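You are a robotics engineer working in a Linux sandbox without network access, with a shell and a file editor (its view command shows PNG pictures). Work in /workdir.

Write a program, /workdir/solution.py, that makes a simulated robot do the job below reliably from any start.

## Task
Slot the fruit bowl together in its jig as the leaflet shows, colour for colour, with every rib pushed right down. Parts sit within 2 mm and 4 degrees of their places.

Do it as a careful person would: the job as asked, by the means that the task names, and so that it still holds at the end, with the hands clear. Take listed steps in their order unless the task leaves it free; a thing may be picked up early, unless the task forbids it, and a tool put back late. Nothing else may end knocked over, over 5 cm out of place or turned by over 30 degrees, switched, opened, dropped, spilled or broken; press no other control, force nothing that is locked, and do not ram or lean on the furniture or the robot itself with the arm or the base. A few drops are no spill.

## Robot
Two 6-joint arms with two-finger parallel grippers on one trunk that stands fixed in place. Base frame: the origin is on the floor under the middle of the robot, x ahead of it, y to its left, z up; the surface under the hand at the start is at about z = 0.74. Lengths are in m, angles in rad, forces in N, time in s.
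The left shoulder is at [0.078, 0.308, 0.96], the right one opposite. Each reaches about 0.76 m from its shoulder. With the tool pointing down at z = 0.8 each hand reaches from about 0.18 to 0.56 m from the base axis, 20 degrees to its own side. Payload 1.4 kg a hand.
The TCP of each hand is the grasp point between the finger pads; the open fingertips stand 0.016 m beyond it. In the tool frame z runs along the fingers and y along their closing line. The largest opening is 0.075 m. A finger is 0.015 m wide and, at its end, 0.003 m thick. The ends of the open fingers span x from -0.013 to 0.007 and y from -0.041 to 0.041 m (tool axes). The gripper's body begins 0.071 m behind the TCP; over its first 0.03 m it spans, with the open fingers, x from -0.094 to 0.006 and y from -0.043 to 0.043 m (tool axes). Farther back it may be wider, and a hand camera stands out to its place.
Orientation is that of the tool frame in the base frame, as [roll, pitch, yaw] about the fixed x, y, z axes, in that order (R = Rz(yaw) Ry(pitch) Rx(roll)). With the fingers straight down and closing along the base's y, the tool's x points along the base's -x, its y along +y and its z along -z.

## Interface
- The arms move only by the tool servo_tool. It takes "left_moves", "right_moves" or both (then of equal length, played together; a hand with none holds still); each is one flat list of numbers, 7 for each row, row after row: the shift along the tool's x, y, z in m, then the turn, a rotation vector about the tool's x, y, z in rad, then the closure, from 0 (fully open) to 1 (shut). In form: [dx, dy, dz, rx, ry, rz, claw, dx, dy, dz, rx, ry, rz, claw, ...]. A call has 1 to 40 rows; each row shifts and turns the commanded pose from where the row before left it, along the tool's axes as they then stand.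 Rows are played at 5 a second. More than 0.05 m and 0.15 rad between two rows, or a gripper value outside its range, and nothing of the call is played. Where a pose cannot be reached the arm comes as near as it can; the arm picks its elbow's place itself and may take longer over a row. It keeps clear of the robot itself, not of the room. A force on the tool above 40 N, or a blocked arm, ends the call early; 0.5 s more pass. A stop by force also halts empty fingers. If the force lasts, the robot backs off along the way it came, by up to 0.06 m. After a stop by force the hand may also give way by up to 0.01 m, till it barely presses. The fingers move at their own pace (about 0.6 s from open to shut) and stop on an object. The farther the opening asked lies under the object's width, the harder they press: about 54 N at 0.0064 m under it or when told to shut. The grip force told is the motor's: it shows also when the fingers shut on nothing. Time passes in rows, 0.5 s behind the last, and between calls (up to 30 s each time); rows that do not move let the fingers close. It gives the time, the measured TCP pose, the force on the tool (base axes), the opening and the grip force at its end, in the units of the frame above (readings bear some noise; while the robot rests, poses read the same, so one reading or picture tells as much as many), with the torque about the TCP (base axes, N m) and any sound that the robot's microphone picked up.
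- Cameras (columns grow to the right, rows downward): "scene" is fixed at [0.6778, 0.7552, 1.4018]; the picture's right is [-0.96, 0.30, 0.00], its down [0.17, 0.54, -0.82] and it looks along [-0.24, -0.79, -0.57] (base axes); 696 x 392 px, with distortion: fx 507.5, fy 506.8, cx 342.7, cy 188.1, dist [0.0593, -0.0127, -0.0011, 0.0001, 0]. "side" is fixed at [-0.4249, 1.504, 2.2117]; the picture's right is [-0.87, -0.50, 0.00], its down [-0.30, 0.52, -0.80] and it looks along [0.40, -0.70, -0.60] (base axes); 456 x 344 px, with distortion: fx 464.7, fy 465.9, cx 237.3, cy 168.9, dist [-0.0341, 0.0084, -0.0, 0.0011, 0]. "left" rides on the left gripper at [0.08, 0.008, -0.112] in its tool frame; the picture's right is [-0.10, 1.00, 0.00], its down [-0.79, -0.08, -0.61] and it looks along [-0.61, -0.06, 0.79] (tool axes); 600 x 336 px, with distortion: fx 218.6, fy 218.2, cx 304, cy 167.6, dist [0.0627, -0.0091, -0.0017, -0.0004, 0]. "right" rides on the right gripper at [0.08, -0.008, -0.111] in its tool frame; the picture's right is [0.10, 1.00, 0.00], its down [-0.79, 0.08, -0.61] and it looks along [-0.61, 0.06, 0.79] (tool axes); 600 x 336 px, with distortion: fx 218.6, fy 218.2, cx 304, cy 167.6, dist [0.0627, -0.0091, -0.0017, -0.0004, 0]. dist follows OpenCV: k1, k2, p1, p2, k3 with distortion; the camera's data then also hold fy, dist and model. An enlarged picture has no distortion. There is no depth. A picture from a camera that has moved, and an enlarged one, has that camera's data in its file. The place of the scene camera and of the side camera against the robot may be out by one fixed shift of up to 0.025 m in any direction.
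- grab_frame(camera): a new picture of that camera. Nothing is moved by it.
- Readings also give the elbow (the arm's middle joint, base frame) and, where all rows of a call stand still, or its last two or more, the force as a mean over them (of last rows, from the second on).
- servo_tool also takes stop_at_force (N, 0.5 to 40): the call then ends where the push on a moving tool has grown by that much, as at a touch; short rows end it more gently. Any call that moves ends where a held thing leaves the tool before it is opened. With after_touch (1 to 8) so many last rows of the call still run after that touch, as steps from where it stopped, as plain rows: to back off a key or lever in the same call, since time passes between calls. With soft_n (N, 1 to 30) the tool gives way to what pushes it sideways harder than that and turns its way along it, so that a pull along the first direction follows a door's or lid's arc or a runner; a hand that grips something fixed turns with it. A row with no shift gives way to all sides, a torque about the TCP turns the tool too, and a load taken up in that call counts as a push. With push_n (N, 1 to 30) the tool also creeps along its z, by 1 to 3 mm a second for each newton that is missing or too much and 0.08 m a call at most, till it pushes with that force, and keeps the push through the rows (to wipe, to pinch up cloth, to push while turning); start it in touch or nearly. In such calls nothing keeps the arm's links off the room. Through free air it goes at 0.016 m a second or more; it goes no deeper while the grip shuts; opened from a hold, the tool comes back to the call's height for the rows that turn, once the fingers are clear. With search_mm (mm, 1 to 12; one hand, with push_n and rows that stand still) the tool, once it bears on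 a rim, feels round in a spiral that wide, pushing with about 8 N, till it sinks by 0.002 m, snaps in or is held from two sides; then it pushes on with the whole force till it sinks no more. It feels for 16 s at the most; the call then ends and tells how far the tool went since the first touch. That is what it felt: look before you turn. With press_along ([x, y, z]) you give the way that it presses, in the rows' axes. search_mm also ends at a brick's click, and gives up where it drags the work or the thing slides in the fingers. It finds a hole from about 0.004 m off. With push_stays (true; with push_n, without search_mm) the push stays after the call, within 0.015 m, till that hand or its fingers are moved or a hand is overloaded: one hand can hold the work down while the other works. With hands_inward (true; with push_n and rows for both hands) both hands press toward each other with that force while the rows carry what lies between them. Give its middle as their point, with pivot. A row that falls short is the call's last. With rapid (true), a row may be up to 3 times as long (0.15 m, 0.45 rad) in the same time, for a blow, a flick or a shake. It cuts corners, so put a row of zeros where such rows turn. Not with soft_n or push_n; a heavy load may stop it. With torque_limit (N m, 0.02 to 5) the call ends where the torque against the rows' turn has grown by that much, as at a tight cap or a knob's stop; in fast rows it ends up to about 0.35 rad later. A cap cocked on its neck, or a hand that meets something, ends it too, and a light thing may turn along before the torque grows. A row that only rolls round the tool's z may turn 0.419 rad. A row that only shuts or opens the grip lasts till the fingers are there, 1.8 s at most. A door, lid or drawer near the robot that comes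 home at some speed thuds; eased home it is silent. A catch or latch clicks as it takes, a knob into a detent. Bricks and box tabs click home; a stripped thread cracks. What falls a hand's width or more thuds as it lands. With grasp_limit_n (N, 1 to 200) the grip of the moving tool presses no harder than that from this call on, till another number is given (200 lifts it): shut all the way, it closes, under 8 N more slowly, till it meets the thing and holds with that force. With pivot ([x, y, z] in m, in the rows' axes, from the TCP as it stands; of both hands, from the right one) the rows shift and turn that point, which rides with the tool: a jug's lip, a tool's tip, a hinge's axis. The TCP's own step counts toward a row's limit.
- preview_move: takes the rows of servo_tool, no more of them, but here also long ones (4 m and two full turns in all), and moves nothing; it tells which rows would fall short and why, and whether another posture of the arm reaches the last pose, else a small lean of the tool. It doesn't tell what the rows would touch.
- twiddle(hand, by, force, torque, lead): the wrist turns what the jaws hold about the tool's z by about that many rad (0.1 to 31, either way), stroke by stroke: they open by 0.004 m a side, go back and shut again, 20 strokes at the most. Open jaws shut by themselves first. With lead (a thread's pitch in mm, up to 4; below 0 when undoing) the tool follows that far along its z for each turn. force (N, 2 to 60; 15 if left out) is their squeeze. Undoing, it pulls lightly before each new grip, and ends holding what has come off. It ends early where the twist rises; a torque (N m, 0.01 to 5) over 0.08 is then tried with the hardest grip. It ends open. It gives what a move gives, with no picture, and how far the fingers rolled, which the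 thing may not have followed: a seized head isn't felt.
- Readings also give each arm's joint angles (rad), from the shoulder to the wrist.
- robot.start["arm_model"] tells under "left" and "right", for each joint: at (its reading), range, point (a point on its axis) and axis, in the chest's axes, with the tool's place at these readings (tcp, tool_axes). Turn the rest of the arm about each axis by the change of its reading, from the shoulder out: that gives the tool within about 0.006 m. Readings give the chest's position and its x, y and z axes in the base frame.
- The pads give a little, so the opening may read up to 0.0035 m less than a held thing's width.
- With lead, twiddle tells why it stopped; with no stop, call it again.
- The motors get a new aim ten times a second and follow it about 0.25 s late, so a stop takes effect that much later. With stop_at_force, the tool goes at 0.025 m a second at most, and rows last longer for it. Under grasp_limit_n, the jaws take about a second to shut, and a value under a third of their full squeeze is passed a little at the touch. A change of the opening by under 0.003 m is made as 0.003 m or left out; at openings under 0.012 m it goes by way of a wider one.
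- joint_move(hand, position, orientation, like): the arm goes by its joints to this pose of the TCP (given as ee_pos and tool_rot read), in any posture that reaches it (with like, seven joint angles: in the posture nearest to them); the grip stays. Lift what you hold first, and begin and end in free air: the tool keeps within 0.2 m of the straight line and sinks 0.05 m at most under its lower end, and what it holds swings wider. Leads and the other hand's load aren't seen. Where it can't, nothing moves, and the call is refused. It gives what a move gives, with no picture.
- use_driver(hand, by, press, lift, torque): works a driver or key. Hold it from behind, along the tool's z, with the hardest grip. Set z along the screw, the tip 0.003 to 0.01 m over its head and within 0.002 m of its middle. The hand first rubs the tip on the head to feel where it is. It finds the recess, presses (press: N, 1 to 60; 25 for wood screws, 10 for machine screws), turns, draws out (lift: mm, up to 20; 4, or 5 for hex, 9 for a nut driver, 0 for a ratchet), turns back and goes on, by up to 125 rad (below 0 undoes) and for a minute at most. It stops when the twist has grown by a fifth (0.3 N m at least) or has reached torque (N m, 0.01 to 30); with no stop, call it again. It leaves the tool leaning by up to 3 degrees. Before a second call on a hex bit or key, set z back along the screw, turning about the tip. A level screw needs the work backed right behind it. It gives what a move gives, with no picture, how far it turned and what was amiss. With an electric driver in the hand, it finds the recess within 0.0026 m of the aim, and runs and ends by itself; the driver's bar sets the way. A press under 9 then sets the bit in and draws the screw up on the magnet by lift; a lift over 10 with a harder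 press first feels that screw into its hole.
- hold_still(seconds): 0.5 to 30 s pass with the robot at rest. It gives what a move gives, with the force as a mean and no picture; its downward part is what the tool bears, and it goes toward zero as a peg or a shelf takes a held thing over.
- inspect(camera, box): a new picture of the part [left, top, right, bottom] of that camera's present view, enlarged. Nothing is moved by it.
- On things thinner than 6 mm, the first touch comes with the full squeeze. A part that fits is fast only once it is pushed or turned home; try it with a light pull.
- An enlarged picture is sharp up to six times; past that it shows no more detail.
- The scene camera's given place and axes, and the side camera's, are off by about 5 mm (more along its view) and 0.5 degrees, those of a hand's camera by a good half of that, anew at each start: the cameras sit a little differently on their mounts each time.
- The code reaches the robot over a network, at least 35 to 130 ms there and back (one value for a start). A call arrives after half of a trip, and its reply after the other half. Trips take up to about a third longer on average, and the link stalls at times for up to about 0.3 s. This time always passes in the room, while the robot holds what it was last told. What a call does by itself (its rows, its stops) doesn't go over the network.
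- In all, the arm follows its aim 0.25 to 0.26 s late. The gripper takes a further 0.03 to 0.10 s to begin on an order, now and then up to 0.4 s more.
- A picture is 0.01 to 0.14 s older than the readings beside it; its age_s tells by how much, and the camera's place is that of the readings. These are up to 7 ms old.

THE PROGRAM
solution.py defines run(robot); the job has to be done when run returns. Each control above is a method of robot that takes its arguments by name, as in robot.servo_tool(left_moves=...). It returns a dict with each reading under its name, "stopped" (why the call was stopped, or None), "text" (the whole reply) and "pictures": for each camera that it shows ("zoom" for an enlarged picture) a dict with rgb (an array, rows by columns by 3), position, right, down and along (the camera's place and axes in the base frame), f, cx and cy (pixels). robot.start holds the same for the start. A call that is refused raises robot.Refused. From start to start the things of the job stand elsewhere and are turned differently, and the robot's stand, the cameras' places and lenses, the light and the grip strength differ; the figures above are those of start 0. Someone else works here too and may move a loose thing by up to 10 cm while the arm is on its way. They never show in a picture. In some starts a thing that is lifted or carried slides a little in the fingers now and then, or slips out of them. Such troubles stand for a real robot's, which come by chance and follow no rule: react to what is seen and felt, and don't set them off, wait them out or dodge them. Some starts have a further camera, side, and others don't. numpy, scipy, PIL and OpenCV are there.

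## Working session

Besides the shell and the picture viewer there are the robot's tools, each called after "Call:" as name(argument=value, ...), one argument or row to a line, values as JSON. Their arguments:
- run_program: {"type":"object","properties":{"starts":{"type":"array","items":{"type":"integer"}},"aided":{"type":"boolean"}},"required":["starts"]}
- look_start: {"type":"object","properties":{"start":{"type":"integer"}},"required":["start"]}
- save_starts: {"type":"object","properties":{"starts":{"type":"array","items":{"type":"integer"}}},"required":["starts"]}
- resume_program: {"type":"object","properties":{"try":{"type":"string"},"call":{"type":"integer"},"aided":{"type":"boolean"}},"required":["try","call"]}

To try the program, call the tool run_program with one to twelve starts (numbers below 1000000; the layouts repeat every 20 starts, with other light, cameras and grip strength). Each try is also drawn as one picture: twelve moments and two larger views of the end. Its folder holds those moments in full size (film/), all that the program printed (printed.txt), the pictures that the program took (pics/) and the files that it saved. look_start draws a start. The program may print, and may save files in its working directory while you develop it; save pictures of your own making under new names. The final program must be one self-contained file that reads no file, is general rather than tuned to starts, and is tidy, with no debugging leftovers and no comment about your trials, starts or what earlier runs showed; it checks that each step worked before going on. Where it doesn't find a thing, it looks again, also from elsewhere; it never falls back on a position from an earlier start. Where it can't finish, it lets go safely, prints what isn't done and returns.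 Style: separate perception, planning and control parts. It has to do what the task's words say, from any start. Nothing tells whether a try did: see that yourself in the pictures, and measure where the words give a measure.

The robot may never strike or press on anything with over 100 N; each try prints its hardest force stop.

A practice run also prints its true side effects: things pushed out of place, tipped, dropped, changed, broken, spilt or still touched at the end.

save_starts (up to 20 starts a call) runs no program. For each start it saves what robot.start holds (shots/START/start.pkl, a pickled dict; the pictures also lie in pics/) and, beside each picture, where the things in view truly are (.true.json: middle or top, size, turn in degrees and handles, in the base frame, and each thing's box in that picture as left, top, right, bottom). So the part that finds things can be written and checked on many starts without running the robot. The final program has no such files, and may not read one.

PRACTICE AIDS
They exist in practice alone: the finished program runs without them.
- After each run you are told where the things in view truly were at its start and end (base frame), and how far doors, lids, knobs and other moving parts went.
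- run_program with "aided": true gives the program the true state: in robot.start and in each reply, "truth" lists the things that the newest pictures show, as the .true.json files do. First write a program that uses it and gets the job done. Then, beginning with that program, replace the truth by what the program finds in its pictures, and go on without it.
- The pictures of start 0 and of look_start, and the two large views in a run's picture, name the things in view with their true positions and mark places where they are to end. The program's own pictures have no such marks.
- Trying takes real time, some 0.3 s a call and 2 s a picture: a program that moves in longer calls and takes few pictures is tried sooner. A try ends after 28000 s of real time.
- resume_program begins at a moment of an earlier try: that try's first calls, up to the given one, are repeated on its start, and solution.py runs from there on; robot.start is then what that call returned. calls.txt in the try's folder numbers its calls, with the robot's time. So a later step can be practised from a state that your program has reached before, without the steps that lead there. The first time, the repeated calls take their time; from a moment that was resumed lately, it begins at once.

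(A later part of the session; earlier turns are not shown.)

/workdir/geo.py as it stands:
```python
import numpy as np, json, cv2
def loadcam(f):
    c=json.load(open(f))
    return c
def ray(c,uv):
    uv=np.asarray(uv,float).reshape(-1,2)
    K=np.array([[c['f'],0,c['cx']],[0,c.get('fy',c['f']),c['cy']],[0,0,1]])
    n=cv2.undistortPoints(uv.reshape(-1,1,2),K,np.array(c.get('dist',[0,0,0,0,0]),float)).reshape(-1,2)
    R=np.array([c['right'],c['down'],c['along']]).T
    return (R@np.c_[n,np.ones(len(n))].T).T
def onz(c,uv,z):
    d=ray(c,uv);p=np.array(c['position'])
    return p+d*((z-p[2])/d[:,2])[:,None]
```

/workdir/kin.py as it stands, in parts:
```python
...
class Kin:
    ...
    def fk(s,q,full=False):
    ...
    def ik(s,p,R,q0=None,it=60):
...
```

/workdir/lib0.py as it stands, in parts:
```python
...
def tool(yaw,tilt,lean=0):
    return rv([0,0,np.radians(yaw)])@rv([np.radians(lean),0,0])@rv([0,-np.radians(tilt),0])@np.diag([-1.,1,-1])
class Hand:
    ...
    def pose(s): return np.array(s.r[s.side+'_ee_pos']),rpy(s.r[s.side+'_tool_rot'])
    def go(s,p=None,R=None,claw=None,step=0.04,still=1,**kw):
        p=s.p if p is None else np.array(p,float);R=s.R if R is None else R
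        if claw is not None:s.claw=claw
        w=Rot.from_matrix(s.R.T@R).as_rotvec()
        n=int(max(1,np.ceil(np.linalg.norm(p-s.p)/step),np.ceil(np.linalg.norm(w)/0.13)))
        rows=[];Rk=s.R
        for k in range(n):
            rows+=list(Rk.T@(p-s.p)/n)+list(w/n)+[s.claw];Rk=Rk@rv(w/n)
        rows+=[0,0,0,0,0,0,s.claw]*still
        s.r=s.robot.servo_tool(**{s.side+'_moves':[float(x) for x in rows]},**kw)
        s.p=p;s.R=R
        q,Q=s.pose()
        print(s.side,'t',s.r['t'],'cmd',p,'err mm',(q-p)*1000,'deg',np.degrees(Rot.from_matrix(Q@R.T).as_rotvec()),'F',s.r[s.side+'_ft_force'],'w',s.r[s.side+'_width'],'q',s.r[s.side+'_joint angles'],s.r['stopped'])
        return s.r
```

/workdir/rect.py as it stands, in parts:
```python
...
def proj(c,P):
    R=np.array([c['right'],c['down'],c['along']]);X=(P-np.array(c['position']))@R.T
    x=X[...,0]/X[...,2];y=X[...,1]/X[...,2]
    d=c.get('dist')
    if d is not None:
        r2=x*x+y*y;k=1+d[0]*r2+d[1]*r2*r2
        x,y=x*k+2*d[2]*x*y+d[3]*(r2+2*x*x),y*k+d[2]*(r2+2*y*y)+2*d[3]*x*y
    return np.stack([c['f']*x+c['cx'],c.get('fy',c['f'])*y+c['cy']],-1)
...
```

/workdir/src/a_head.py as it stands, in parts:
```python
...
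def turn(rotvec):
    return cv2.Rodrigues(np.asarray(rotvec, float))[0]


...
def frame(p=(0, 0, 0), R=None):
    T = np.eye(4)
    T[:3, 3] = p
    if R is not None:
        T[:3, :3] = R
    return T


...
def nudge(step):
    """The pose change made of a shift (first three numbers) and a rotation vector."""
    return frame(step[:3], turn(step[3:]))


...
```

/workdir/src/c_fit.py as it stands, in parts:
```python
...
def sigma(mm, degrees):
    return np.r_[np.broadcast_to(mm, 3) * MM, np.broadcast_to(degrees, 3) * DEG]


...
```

```bash
cd /workdir; cat > an3.py <<'E'
from devlib import *
import pickle,sys
from kin import Kin
JB=frame([0.532,-0.045,0.749],turn(Z*-6*DEG))
run=sys.argv[1]
st,out=pickle.load(open(f'runs/{run}/cal.pkl','rb'));_,log=pickle.load(open(f'runs/{run}/log.pkl','rb'))
K={s:Kin(st,s) for s in('left','right')}
f=lambda v:' '.join('%5.0f'%(x*1000) for x in v)
prev=None
for e,l in list(zip(out,log))[int(sys.argv[2]):]:
    s=e['side'];k=K[s];q=np.array(e['r'][s+'_joint angles'])[k.keep]
    qc,_=k.ik(*l['cmd'],q)
    T=JB@e['cam']@inv(e['mount'])
    p,R,J,_=k.fk(q,True);q2,_=k.ik(e['tool'][:3,3],e['tool'][:3,:3],q)
    qt,err=k.ik(T[:3,3],T[:3,:3],q)
    if prev is not None: print(s[0],'dq',f(q-prev),'| cmd-q',f(qc-q),'| true-q',f(qt-q2),'|',np.round((T[:3,3]-e['tool'][:3,3])*1000,1))
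    prev=q
E
python3 an3.py 005_start0 44; python3 an3.py 005_start23 56
```

```text
r dq     7    21   -30    -4     0    23 | cmd-q     2    24   -27    11     0     8 | true-q   -16    61  -100    88   -24    47 | [-5.8 -5.7 -5. ]
r dq     2   -42   157   -68     2    -2 | cmd-q     0   -37    21   -24    -2     2 | true-q   -16    49   -70    71   -25    48 | [-5.8 -5.6 -5.7]
r dq     0    47  -188   101    -2   -19 | cmd-q     1    32   -28    16    -8    -6 | true-q   -16    66  -111    92   -24    49 | [-5.7 -5.5 -4.8]
r dq    -4     4    47   -36     0    14 | cmd-q    -1     3   -18     7    -4     5 | true-q   -13    60   -96    86   -24    47 | [-6.5 -4.3 -5.2]
r dq     0   -30    77   -25    -9   -13 | cmd-q    -3   -11   -18     5    -8    -1 | true-q   -12    52   -79    77   -24    48 | [-6.8 -3.5 -5.3]
r dq     2    40  -162   103     0    -5 | cmd-q    -1    23   -14    12     1    -8 | true-q   -14    68  -116    95   -24    49 | [-6.2 -4.9 -4.8]
r dq    -3    47   -65    14   -19     9 | cmd-q    -7     8     1    -3    -9     6 | true-q   -10    72  -122    98   -23    48 | [-7.8 -3.1 -5.2]
r dq     3     6    35   -26    12    16 | cmd-q     0   -10   -13    -1     6     7 | true-q   -14    74  -124   100   -25    47 | [-6.9 -4.7 -5.5]
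r dq     2  -103   183   -89    12   -13 | cmd-q     4   -11     2    -4     9    -4 | true-q   -16    54   -82    78   -24    49 | [-5.8 -5.4 -5.4]
r dq    -5    -4     9    -5    -3    -1 | cmd-q    -7    -9   -17     8    -6     1 | true-q   -10    54   -84    80   -24    48 | [-6.9 -2.7 -5.2]
r dq     5    60  -157    61     0    24 | cmd-q    -1    17   -12    10    -1    11 | true-q   -15    75  -129   103   -24    47 | [-5.8 -5.2 -4.8]
r dq    -5     0     2    28     0    -9 | cmd-q    -4    17   -30    14     1    -2 | true-q   -11    81  -140   108   -24    49 | [-6.6 -2.8 -4.9]
r dq    10   -30   125   -91     7     4 | cmd-q     4   -23     2   -10     4     3 | true-q   -16    57   -86    80   -25    48 | [-5.8 -5.5 -5.9]
r dq    -3     0   -77    75    -5   -28 | cmd-q    -2    27   -26    18    -8    -3 | true-q   -13    60   -99    87   -23    49 | [-6.4 -4.3 -4.8]
r dq     0     3    27   -33    -4    19 | cmd-q    -1     5    -1    -9    -6    10 | true-q   -14    63  -104    90   -24    47 | [-6.1 -4.5 -4.9]
r dq    -7     4    31   -19    -3     0 | cmd-q    -7   -13     6   -13    -7     5 | true-q   -10    58   -91    83   -24    48 | [-6.9 -2.6 -5.2]
r dq     0    -4     2     3     7     0 | cmd-q    -4   -10   -23    15     1     2 | true-q   -11    57   -90    81   -25    48 | [-6.8 -2.8 -5.4]
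r dq     5   -47    96   -52     0     0 | cmd-q     0   -13    -4    -3    -5    -5 | true-q   -16    49   -71    73   -24    48 | [-5.8 -5.4 -5.4]
r dq   -11    81  -201   122   -18   -24 | cmd-q    -5     5   -17     7    -7    -3 | true-q   -10    71  -118    96   -23    49 | [-7.2 -2.8 -5.3]
r dq     7   -34   117   -96    18    31 | cmd-q     4   -16   -10    -1     5     7 | true-q   -16    57   -89    82   -25    47 | [-5.7 -5.6 -5.6]
r dq     4   -26    49    -7     3    -2 | cmd-q     2   -14   -10    -2     6     5 | true-q   -16    52   -79    77   -25    47 | [-5.8 -5.6 -5.4]
r dq    -4    16  -105    45   -23   -21 | cmd-q    -2    43   -46    33   -10    -3 | true-q   -14    64  -108    92   -23    49 | [-5.8 -4.5 -4.4]
r dq     6   -25   124   -47     4     4 | cmd-q     1   -20    -7    -5     5     8 | true-q   -16    49   -72    73   -24    48 | [-5.9 -5.5 -5.3]
r dq     5   -37   144   -93     2     2 | cmd-q     9   -28    16   -20     9     5 | true-q    -0    96  -168   106    13     5 | [ 1.3 -2.  -6.4]
r dq    -4     9   -80    75    -2   -24 | cmd-q     4    13    -8     7    -6    -4 | true-q     3   133  -245   145    14     6 | [ 1.  -0.6 -5.8]
r dq     2     3    23   -28    -2    21 | cmd-q     4    -8    20   -24    -6     6 | true-q     2   113  -204   124    14     5 | [ 1.  -1.1 -5.7]
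r dq    -5    -1    56   -38    -2     0 | cmd-q    -5   -22     3   -10    -8     1 | true-q     6    94  -163   104    14     4 | [ 0.   0.9 -6.4]
r dq     0   -13     3     9     0    -2 | cmd-q    -2   -10   -27    12     8     1 | true-q     5    98  -172   107    13     5 | [ 0.5  1.1 -6. ]
r dq     5   -45    84   -48     0    -4 | cmd-q     3   -15     4    -9     1    -2 | true-q     0    77  -128    85    13     5 | [ 1.4 -1.5 -6.2]
r dq    -7    77  -211   124   -12   -22 | cmd-q    -7     8     0    -1    -7    -3 | true-q     6   162  -306   175    14     7 | [-0.1  1.3 -5.4]
r dq     5   -16   105   -85    19    31 | cmd-q     4   -32    19   -21     4     7 | true-q     0    99  -173   108    13     4 | [ 1.  -1.8 -6.5]
r dq     2   -37    66   -23     4     0 | cmd-q     4   -19     3    -6     4     3 | true-q     0    84  -142    92    13     5 | [ 1.4 -1.8 -6.4]
r dq    -5    28  -119    56   -28   -23 | cmd-q     1    26   -20    19    -6    -3 | true-q     4   126  -235   140    14     6 | [ 0.7  0.3 -5.1]
r dq     5   -35   142   -59     3     2 | cmd-q     6   -27     1    -8     9    10 | true-q     0    78  -131    87    13     5 | [ 1.1 -1.8 -6.3]
```

```bash
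cd /workdir; cat > an4.py <<'E'
from devlib import *
import pickle,sys
from kin import Kin
from scipy.optimize import least_squares
JB=frame([0.532,-0.045,0.749],turn(Z*-6*DEG))
def grav(k,q):
    p,R,J,P=k.fk(q,True);A=J[3:].T
    coms=[(P[1]+P[2])/2,(P[2]+P[3])/2,P[4],p-R[:,2]*0.12-R[:,0]*0.044];m=[1.4,1.0,0.5,0.9];last=[1,2,4,5]
    return np.array([sum(mm*A[j]@np.cross(c-P[j],[0,0,-9.81]) for c,mm,l in zip(coms,m,last) if j<=l) for j in range(6)])
for run in sys.argv[1:]:
  st,out=pickle.load(open(f'runs/{run}/cal.pkl','rb'));_,log=pickle.load(open(f'runs/{run}/log.pkl','rb'))
  for s in('left','right'):
    k=Kin(st,s);D=[]
    for e,l in zip(out,log):
        if e['side']!=s or e['sup'][0]<0.5:continue
        q=np.array(e['r'][s+'_joint angles'])[k.keep];qc,_=k.ik(*l['cmd'],q)
        p,R,J,P=k.fk(q,True)
        D.append((e,q,np.clip((qc-q)/np.array([3,8,8,5,5,5])*1000,-1,1),grav(k,q),J))
    def res(x,use):
        r=[]
        for e,q,sg,tau,J in D:
            dq=x[:6]+use[0]*x[6:12]*sg+use[1]*x[12:18]*tau+use[2]*x[30:36]*np.tanh(tau/0.05)
            T=frame(*k.fk(q+dq))@inv(frame(*k.fk(q)))@e['tool']
            cam=T@e['mount']@nudge(x[18:24]);tru=JB@nudge(x[24:30])@e['cam']
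            r.append(gap(cam@inv(e['mount']),tru@inv(e['mount']))/sigma(0.5,0.15))
        pri=x/np.r_[[0.05]*6,[0.005]*6,[0.02]*6,sigma(3,0.3),sigma(1,[.1,.1,.3]),[0.005]*6]
        return np.r_[np.concatenate(r),pri]
    for use in((0,0,0),(1,0,0),(1,1,0),(1,1,1)):
        o=least_squares(res,np.zeros(36),args=(use,));x=o.x
        print(run,s,use,'rms',(o.fun[:-36].reshape(-1,6)*sigma(0.5,0.15)/sigma(1,1)).std(0).round(2))
    print('  off',x[:6]*1000,'bl',x[6:12]*1000,'flex',x[12:18]*1000,'gsign',x[30:]*1000,'\n  mount',x[18:24]/sigma(1,1),'jig',x[24:30]/sigma(1,1))
E
time python3 an4.py 005_start0 005_start22 005_start23
```

```text
005_start0 left (0, 0, 0) rms [0.77 0.74 0.55 0.13 0.13 0.12]
005_start0 left (1, 0, 0) rms [0.34 0.35 0.42 0.1  0.12 0.07]
005_start0 left (1, 1, 0) rms [0.26 0.27 0.37 0.08 0.09 0.06]
005_start0 left (1, 1, 1) rms [0.25 0.25 0.37 0.08 0.09 0.05]
  off [ -8.384  -9.792 -17.846  -2.6   -21.201  26.015] bl [-2.785 -0.89   0.013 -0.048 -0.786 -0.982] flex [0.    0.815 3.239 2.96  4.546 0.039] gsign [ 0.    -0.098 -0.178  1.829  1.402  0.049] 
  mount [-2.013  0.413 -1.158  0.028  0.103  0.104] jig [ 0.73  -0.491  0.486 -0.03   0.272  0.048]
005_start0 right (0, 0, 0) rms [0.9  0.81 0.63 0.1  0.2  0.11]
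005_start0 right (1, 0, 0) rms [0.51 0.57 0.38 0.09 0.19 0.08]
005_start0 right (1, 1, 0) rms [0.43 0.49 0.33 0.08 0.1  0.06]
005_start0 right (1, 1, 1) rms [0.42 0.5  0.33 0.08 0.1  0.06]
  off [-22.849  -3.052 -20.903  36.757 -32.249  60.434] bl [-2.713 -0.902 -0.084 -0.584 -0.326 -1.158] flex [-0.     1.04   2.339  7.513 33.915  0.002] gsign [ 0.    -0.031 -0.209  1.714 -1.224  0.003] 
  mount [ 2.138 -0.35   3.225  0.165  0.244  0.175] jig [-4.318 -1.638  1.429  0.075  0.343 -0.9  ]
005_start22 left (0, 0, 0) rms [1.23 0.83 0.77 0.16 0.19 0.15]
005_start22 left (1, 0, 0) rms [0.85 0.53 0.5  0.14 0.17 0.08]
005_start22 left (1, 1, 0) rms [0.64 0.44 0.49 0.1  0.11 0.05]
005_start22 left (1, 1, 1) rms [0.65 0.43 0.49 0.1  0.11 0.04]
  off [  5.618  -5.715 -14.551  39.715  28.797 -22.808] bl [-3.369 -1.572 -0.959 -1.143 -0.883 -0.914] flex [-0.     1.187 -0.551 12.154 14.567 -0.009] gsign [ 0.    -0.057 -0.146  1.834  1.184 -0.011] 
  mount [ 3.855 -2.112 -2.107 -0.122  0.071 -0.041] jig [-5.745  3.127  1.159  0.04   0.06   0.173]
005_start22 right (0, 0, 0) rms [0.95 0.78 0.65 0.1  0.19 0.12]
005_start22 right (1, 0, 0) rms [0.37 0.42 0.36 0.08 0.18 0.05]
005_start22 right (1, 1, 0) rms [0.28 0.28 0.28 0.08 0.09 0.05]
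005_start22 right (1, 1, 1) rms [0.27 0.27 0.28 0.07 0.09 0.05]
  off [ -8.732  -9.181 -14.105  10.932 -13.484 -15.227] bl [-2.791 -1.069 -0.693 -0.716 -0.322 -0.995] flex [-0.     1.123  2.746  6.512 29.545 -0.134] gsign [-0.    -0.092 -0.141  1.743 -0.566 -0.167] 
  mount [-1.719  2.578 -1.449 -0.011 -0.097 -0.045] jig [-2.69  -1.427  0.593  0.128  0.29  -0.283]
005_start23 left (0, 0, 0) rms [0.82 0.63 0.66 0.16 0.14 0.12]
005_start23 left (1, 0, 0) rms [0.63 0.53 0.5  0.14 0.13 0.12]
005_start23 left (1, 1, 0) rms [0.56 0.49 0.4  0.12 0.12 0.11]
005_start23 left (1, 1, 1) rms [0.53 0.47 0.4  0.11 0.13 0.11]
  off [-11.176 -12.873 -14.184  19.301 -12.052  49.419] bl [-2.38  -1.22  -0.156 -0.397 -0.42  -0.649] flex [-0.     0.991  3.12   3.545 -0.786  0.029] gsign [ 0.    -0.129 -0.142  2.857  2.353  0.037] 
  mount [ 1.518  1.682 -3.327 -0.075 -0.055 -0.118] jig [-2.709  0.918  0.761 -0.009  0.247  0.514]
005_start23 right (0, 0, 0) rms [0.99 0.94 0.58 0.11 0.2  0.11]
005_start23 right (1, 0, 0) rms [0.64 0.54 0.34 0.1  0.2  0.08]
005_start23 right (1, 1, 0) rms [0.58 0.41 0.3  0.08 0.11 0.08]
005_start23 right (1, 1, 1) rms [0.57 0.42 0.3  0.08 0.1  0.08]
  off [ -7.12   -4.246 -20.039  27.469   2.628   5.078] bl [-2.673 -0.987 -0.453 -0.778  0.314 -1.008] flex [ 0.     1.014  2.957  6.159 39.904 -0.054] gsign [-0.    -0.042 -0.2    2.077 -1.805 -0.068] 
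  mount [-1.192  1.171  3.952  0.021  0.064  0.082] jig [-5.026 -2.738  1.668  0.161  0.386 -0.483]
real	0m32.266s
user	0m33.425s
sys	0m0.116s
```

```bash
cd /workdir; sed -i "s/^        print(s.side,'t'/        LOG(s.side,'t'/" lib0.py; cat >> lib0.py <<'E'
def LOG(*a):
    with open('log.txt','a') as f: print(*a,file=f)
E
cat > body.py <<'E'
def run(robot):
    L=Hand(robot,'left');log=[]
    c=robot.start['pictures']['scene']
    def shot(tag):
        p,R=L.pose();P=p-R[:,2]*0.06
        X=np.array([c['right'],c['down'],c['along']])@(P-c['position']);u=c['cx']+c['f']*X[0]/X[2];v=c['cy']+c['f']*X[1]/X[2]
        z=robot.inspect(camera='scene',box=[int(u-125),int(v-70),int(u+125),int(v+70)])['pictures']['zoom']
        log.append((tag,p,R,z,robot.grab_frame(camera='left')['pictures']['left'],L.r['left_width']))
    p=np.array([0.38,0.05,0.95])
    d=c['position']-p;d/=np.linalg.norm(d)
    hd=np.degrees(np.arctan2(d[1],d[0]));el=np.degrees(np.arcsin(d[2]))
    L.go(p,tool(hd-90,0,el),claw=0.73,still=3);shot('side')
    L.go(p,tool(hd,el),claw=0.73,still=3);shot('front')
    L.go(claw=1,still=4);shot('front shut')
    L.go(claw=0,still=4);shot('front open')
    pickle.dump(log,open('log.pkl','wb'))
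E
cat lib0.py body.py > solution.py
```

```text
(no output)
```

Call:
run_program(
  starts=[16],
)

```text
start 16: the program ran to its end; ended at 12 s after 12 calls; force stops 0; side effects: none; picture: runs/006_start16/film.png
truly, at the start (base frame, m): long maple rib middle [0.558, 0.203, 0.785], turned -6.0 degrees; long padauk rib middle [0.568, 0.298, 0.785], turned -6.0 degrees; long walnut rib middle [0.551, 0.139, 0.785], turned -6.0 degrees; long walnut rib middle [0.561, 0.235, 0.785], turned -6.0 degrees; long padauk rib middle [0.555, 0.171, 0.785], turned -6.0 degrees; long maple rib middle [0.565, 0.267, 0.785], turned -6.0 degrees; short maple rib middle [0.499, -0.356, 0.785], turned -6.0 degrees; short oak rib middle [0.509, -0.26, 0.784], turned -6.0 degrees; short padauk rib middle [0.493, -0.42, 0.784], turned -6.0 degrees; short walnut rib middle [0.506, -0.292, 0.784], turned -6.0 degrees; short padauk rib middle [0.513, -0.229, 0.784], turned -6.0 degrees; short oak rib middle [0.496, -0.388, 0.784], turned -6.0 degrees; short maple rib middle [0.503, -0.324, 0.785], turned -6.0 degrees
truly, at the end (base frame, m): long maple rib middle [0.558, 0.203, 0.785], turned -6.0 degrees; long padauk rib middle [0.568, 0.298, 0.785], turned -6.0 degrees; long walnut rib middle [0.551, 0.139, 0.785], turned -6.0 degrees; long walnut rib middle [0.561, 0.235, 0.785], turned -6.0 degrees; long padauk rib middle [0.555, 0.171, 0.785], turned -6.0 degrees; long maple rib middle [0.565, 0.267, 0.785], turned -6.0 degrees; short maple rib middle [0.499, -0.356, 0.785], turned -6.0 degrees; short oak rib middle [0.509, -0.26, 0.784], turned -6.0 degrees; short padauk rib middle [0.493, -0.42, 0.784], turned -6.0 degrees; short walnut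 rib middle [0.506, -0.292, 0.784], turned -6.0 degrees; short padauk rib middle [0.513, -0.229, 0.784], turned -6.0 degrees; short oak rib middle [0.496, -0.388, 0.784], turned -6.0 degrees; short maple rib middle [0.503, -0.324, 0.785], turned -6.0 degrees
```

```bash
cd /workdir; cat > t3.py <<'E'
import pickle,numpy as np,cv2
from rect import proj
log=pickle.load(open('runs/006_start16/log.pkl','rb'));ims=[]
for tag,p,R,z,w,width in log:
    res=0.0004;a=np.arange(-0.13,0.13,res);b=np.arange(-0.22,0.04,res)
    A=R[:,0] if tag=='side' else R[:,1]
    P=p+a[None,:,None]*A+b[:,None,None]*R[:,2]
    uv=proj(z,P).astype(np.float32)
    im=cv2.remap(z['rgb'][:,:,::-1].copy(),uv[...,0],uv[...,1],cv2.INTER_CUBIC)
    im=(255*(im/255.)**0.6).astype(np.uint8)
    for x in range(-12,13,2):
        u=int((x/100+0.13)/res);cv2.putText(im,str(x*10),(u-10,10),0,0.35,(0,255,255))
        for y in range(-20,4,2):
            v=int((y/100+0.22)/res);cv2.circle(im,(u,v),1,(0,255,255),-1);cv2.putText(im,str(y*10),(0,v+4),0,0.35,(0,255,255))
    ims.append(im);print(tag,width)
cv2.imwrite('m1.png',np.vstack([np.hstack(ims[:2]),np.hstack(ims[2:])]))
E
python3 t3.py
```

```text
side 0.0205
front 0.0205
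front shut 0.0
front open 0.075
```

View /workdir/m1.png

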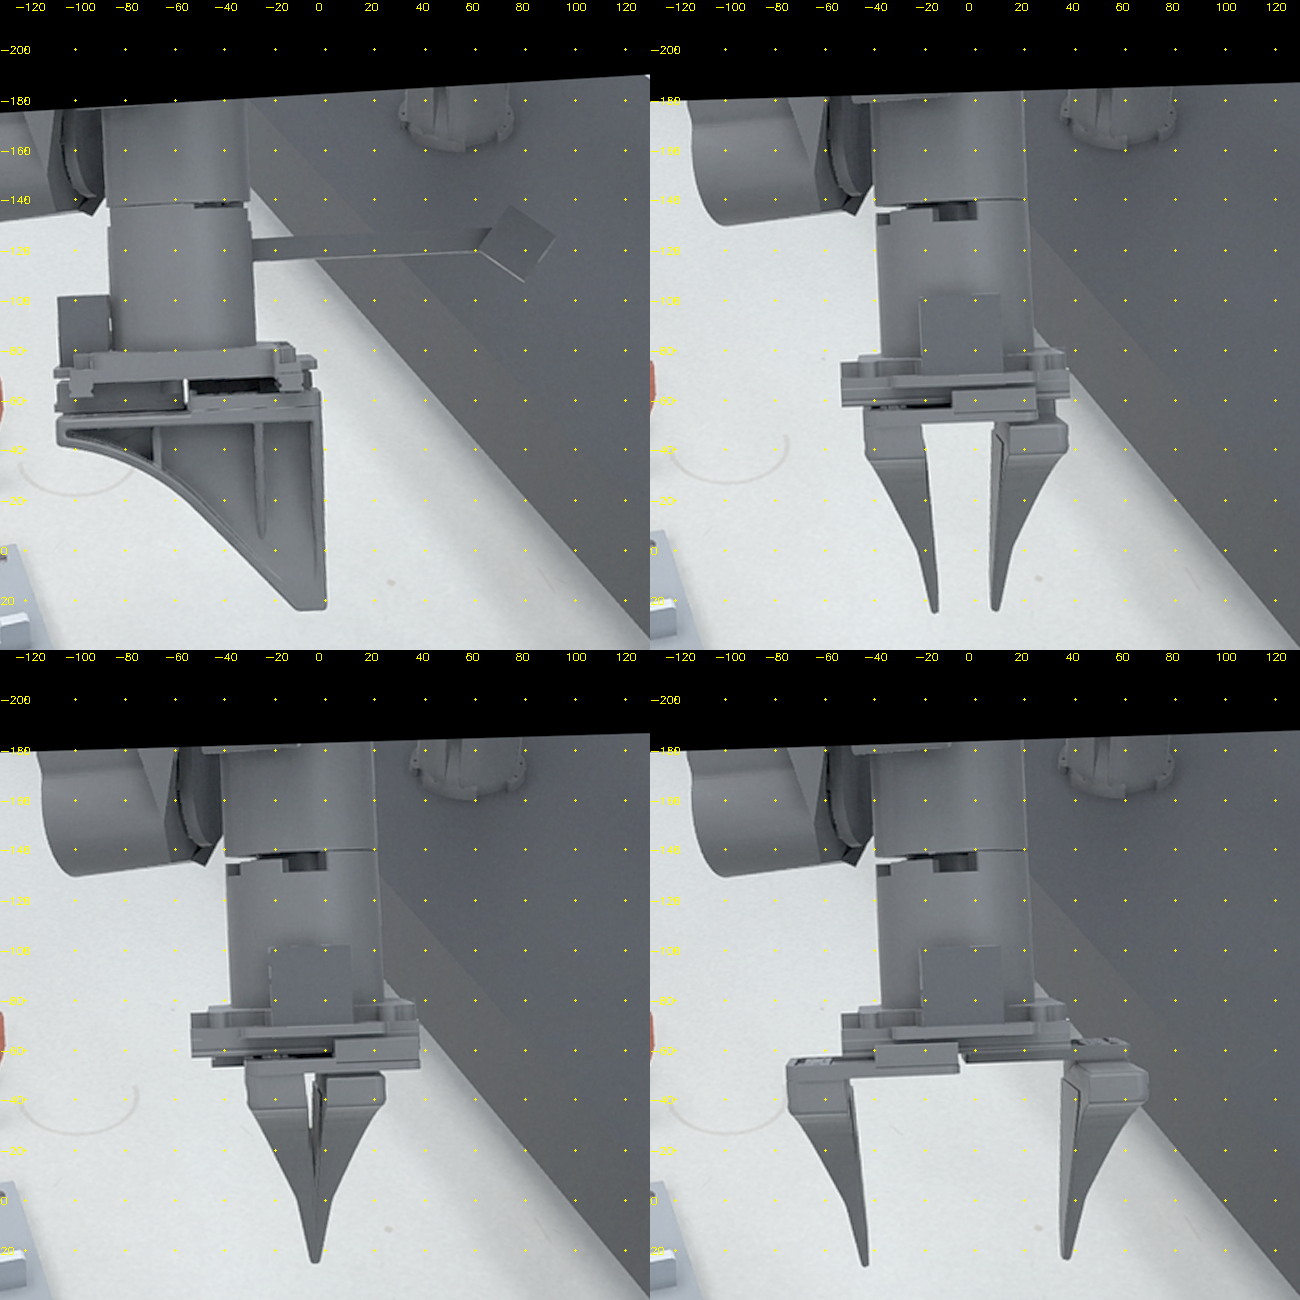

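```bash
cd /workdir; cat > body.py <<'E'
class JH(Hand):
    def setup(s,q):
        s.k=Kin(s.robot.start,s.side);p,R=s.k.fk(q)
        s.r=s.robot.joint_move(hand=s.side,position=list(map(float,p)),orientation=list(map(float,Rot.from_matrix(R).as_euler('xyz'))))
        s.p,s.R,s.qc=p,R,q.copy()
    def q(s): return np.array(s.r[s.side+'_joint angles'])[s.k.keep]
    def play(s,Q,tag='',**kw):
        rows=[]
        for q in Q:
            p,R=s.k.fk(q);rows+=list(s.R.T@(p-s.p))+list(Rot.from_matrix(s.R.T@R).as_rotvec())+[0.9];s.p,s.R=p,R
        s.qc=Q[-1].copy()
        s.r=s.robot.servo_tool(**{s.side+'_moves':[float(x) for x in rows]},**kw)
        f=lambda v:' '.join('%4.0f'%(x*1000) for x in v)
        LOG(tag,'cmd',f(s.qc-s.q0),'| q',f(s.q()-s.q0),'| lag',f(s.qc-s.q()),'| mm',np.round((s.pose()[0]-s.k.fk(s.q0)[0])*1000,1),s.r[s.side+'_ft_force'])
def run(robot):
    H=JH(robot,'right');k=Kin(robot.start,'right')
    q0=k.at.copy();q0[5]=-1
    q0,e=k.ik(np.array([0.605,-0.07,0.87]),tool(84,50),q0);LOG(q0,e)
    H.q0=q0;H.setup(q0);H.play([q0],'start')
    E=np.eye(6)
    for j,st in((1,0.006),(2,0.006),(3,0.004),(0,0.002)):
        for d in [1]*8+[-1]*14+[1]*6: H.play([H.qc+d*st*E[j]],'j%d'%j)
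    A=np.array([0.008,0.045,0.035,0.02,0.015,0.015])
    rng=np.random.default_rng(0)
    for n,hold in((8,1),(16,1),(8,2)):
        for rep in range(4):
            H.play([q0+rng.normal(0,0.02,6)]*2,'off')
            H.play([q0+A*(-1)**i*(1-i/n)*np.array([1,1,-1,1,1,1]) for i in range(n) for _ in range(hold)]+[q0],'dither%d,%d'%(n,hold))
    for n in (3,12):
        for rep in range(3):
            H.play([q0-2*A]*2,'back')
            H.play([q0-2*A*(1-(i+1)/n) for i in range(n)],'ramp%d'%n)
    LOG(H.r['text'])
E
(cat lib0.py; sed -n '5,36p' kin.py; cat body.py) > solution.py; sed -n '33,38p' kin.py
```

```text
            dq*=min(1,0.4/np.abs(dq).max())
            q=np.clip(q+dq,s.rng[:,0],s.rng[:,1])
        return q,np.linalg.norm(e)
def tool(yaw,tilt):
    """tool pointing down; yaw = heading of the tool's -x; tilt>0 swings the fingers toward the heading"""
    return rv([0,0,yaw])@rv([0,-tilt,0])@np.diag([-1.,1,-1])
```

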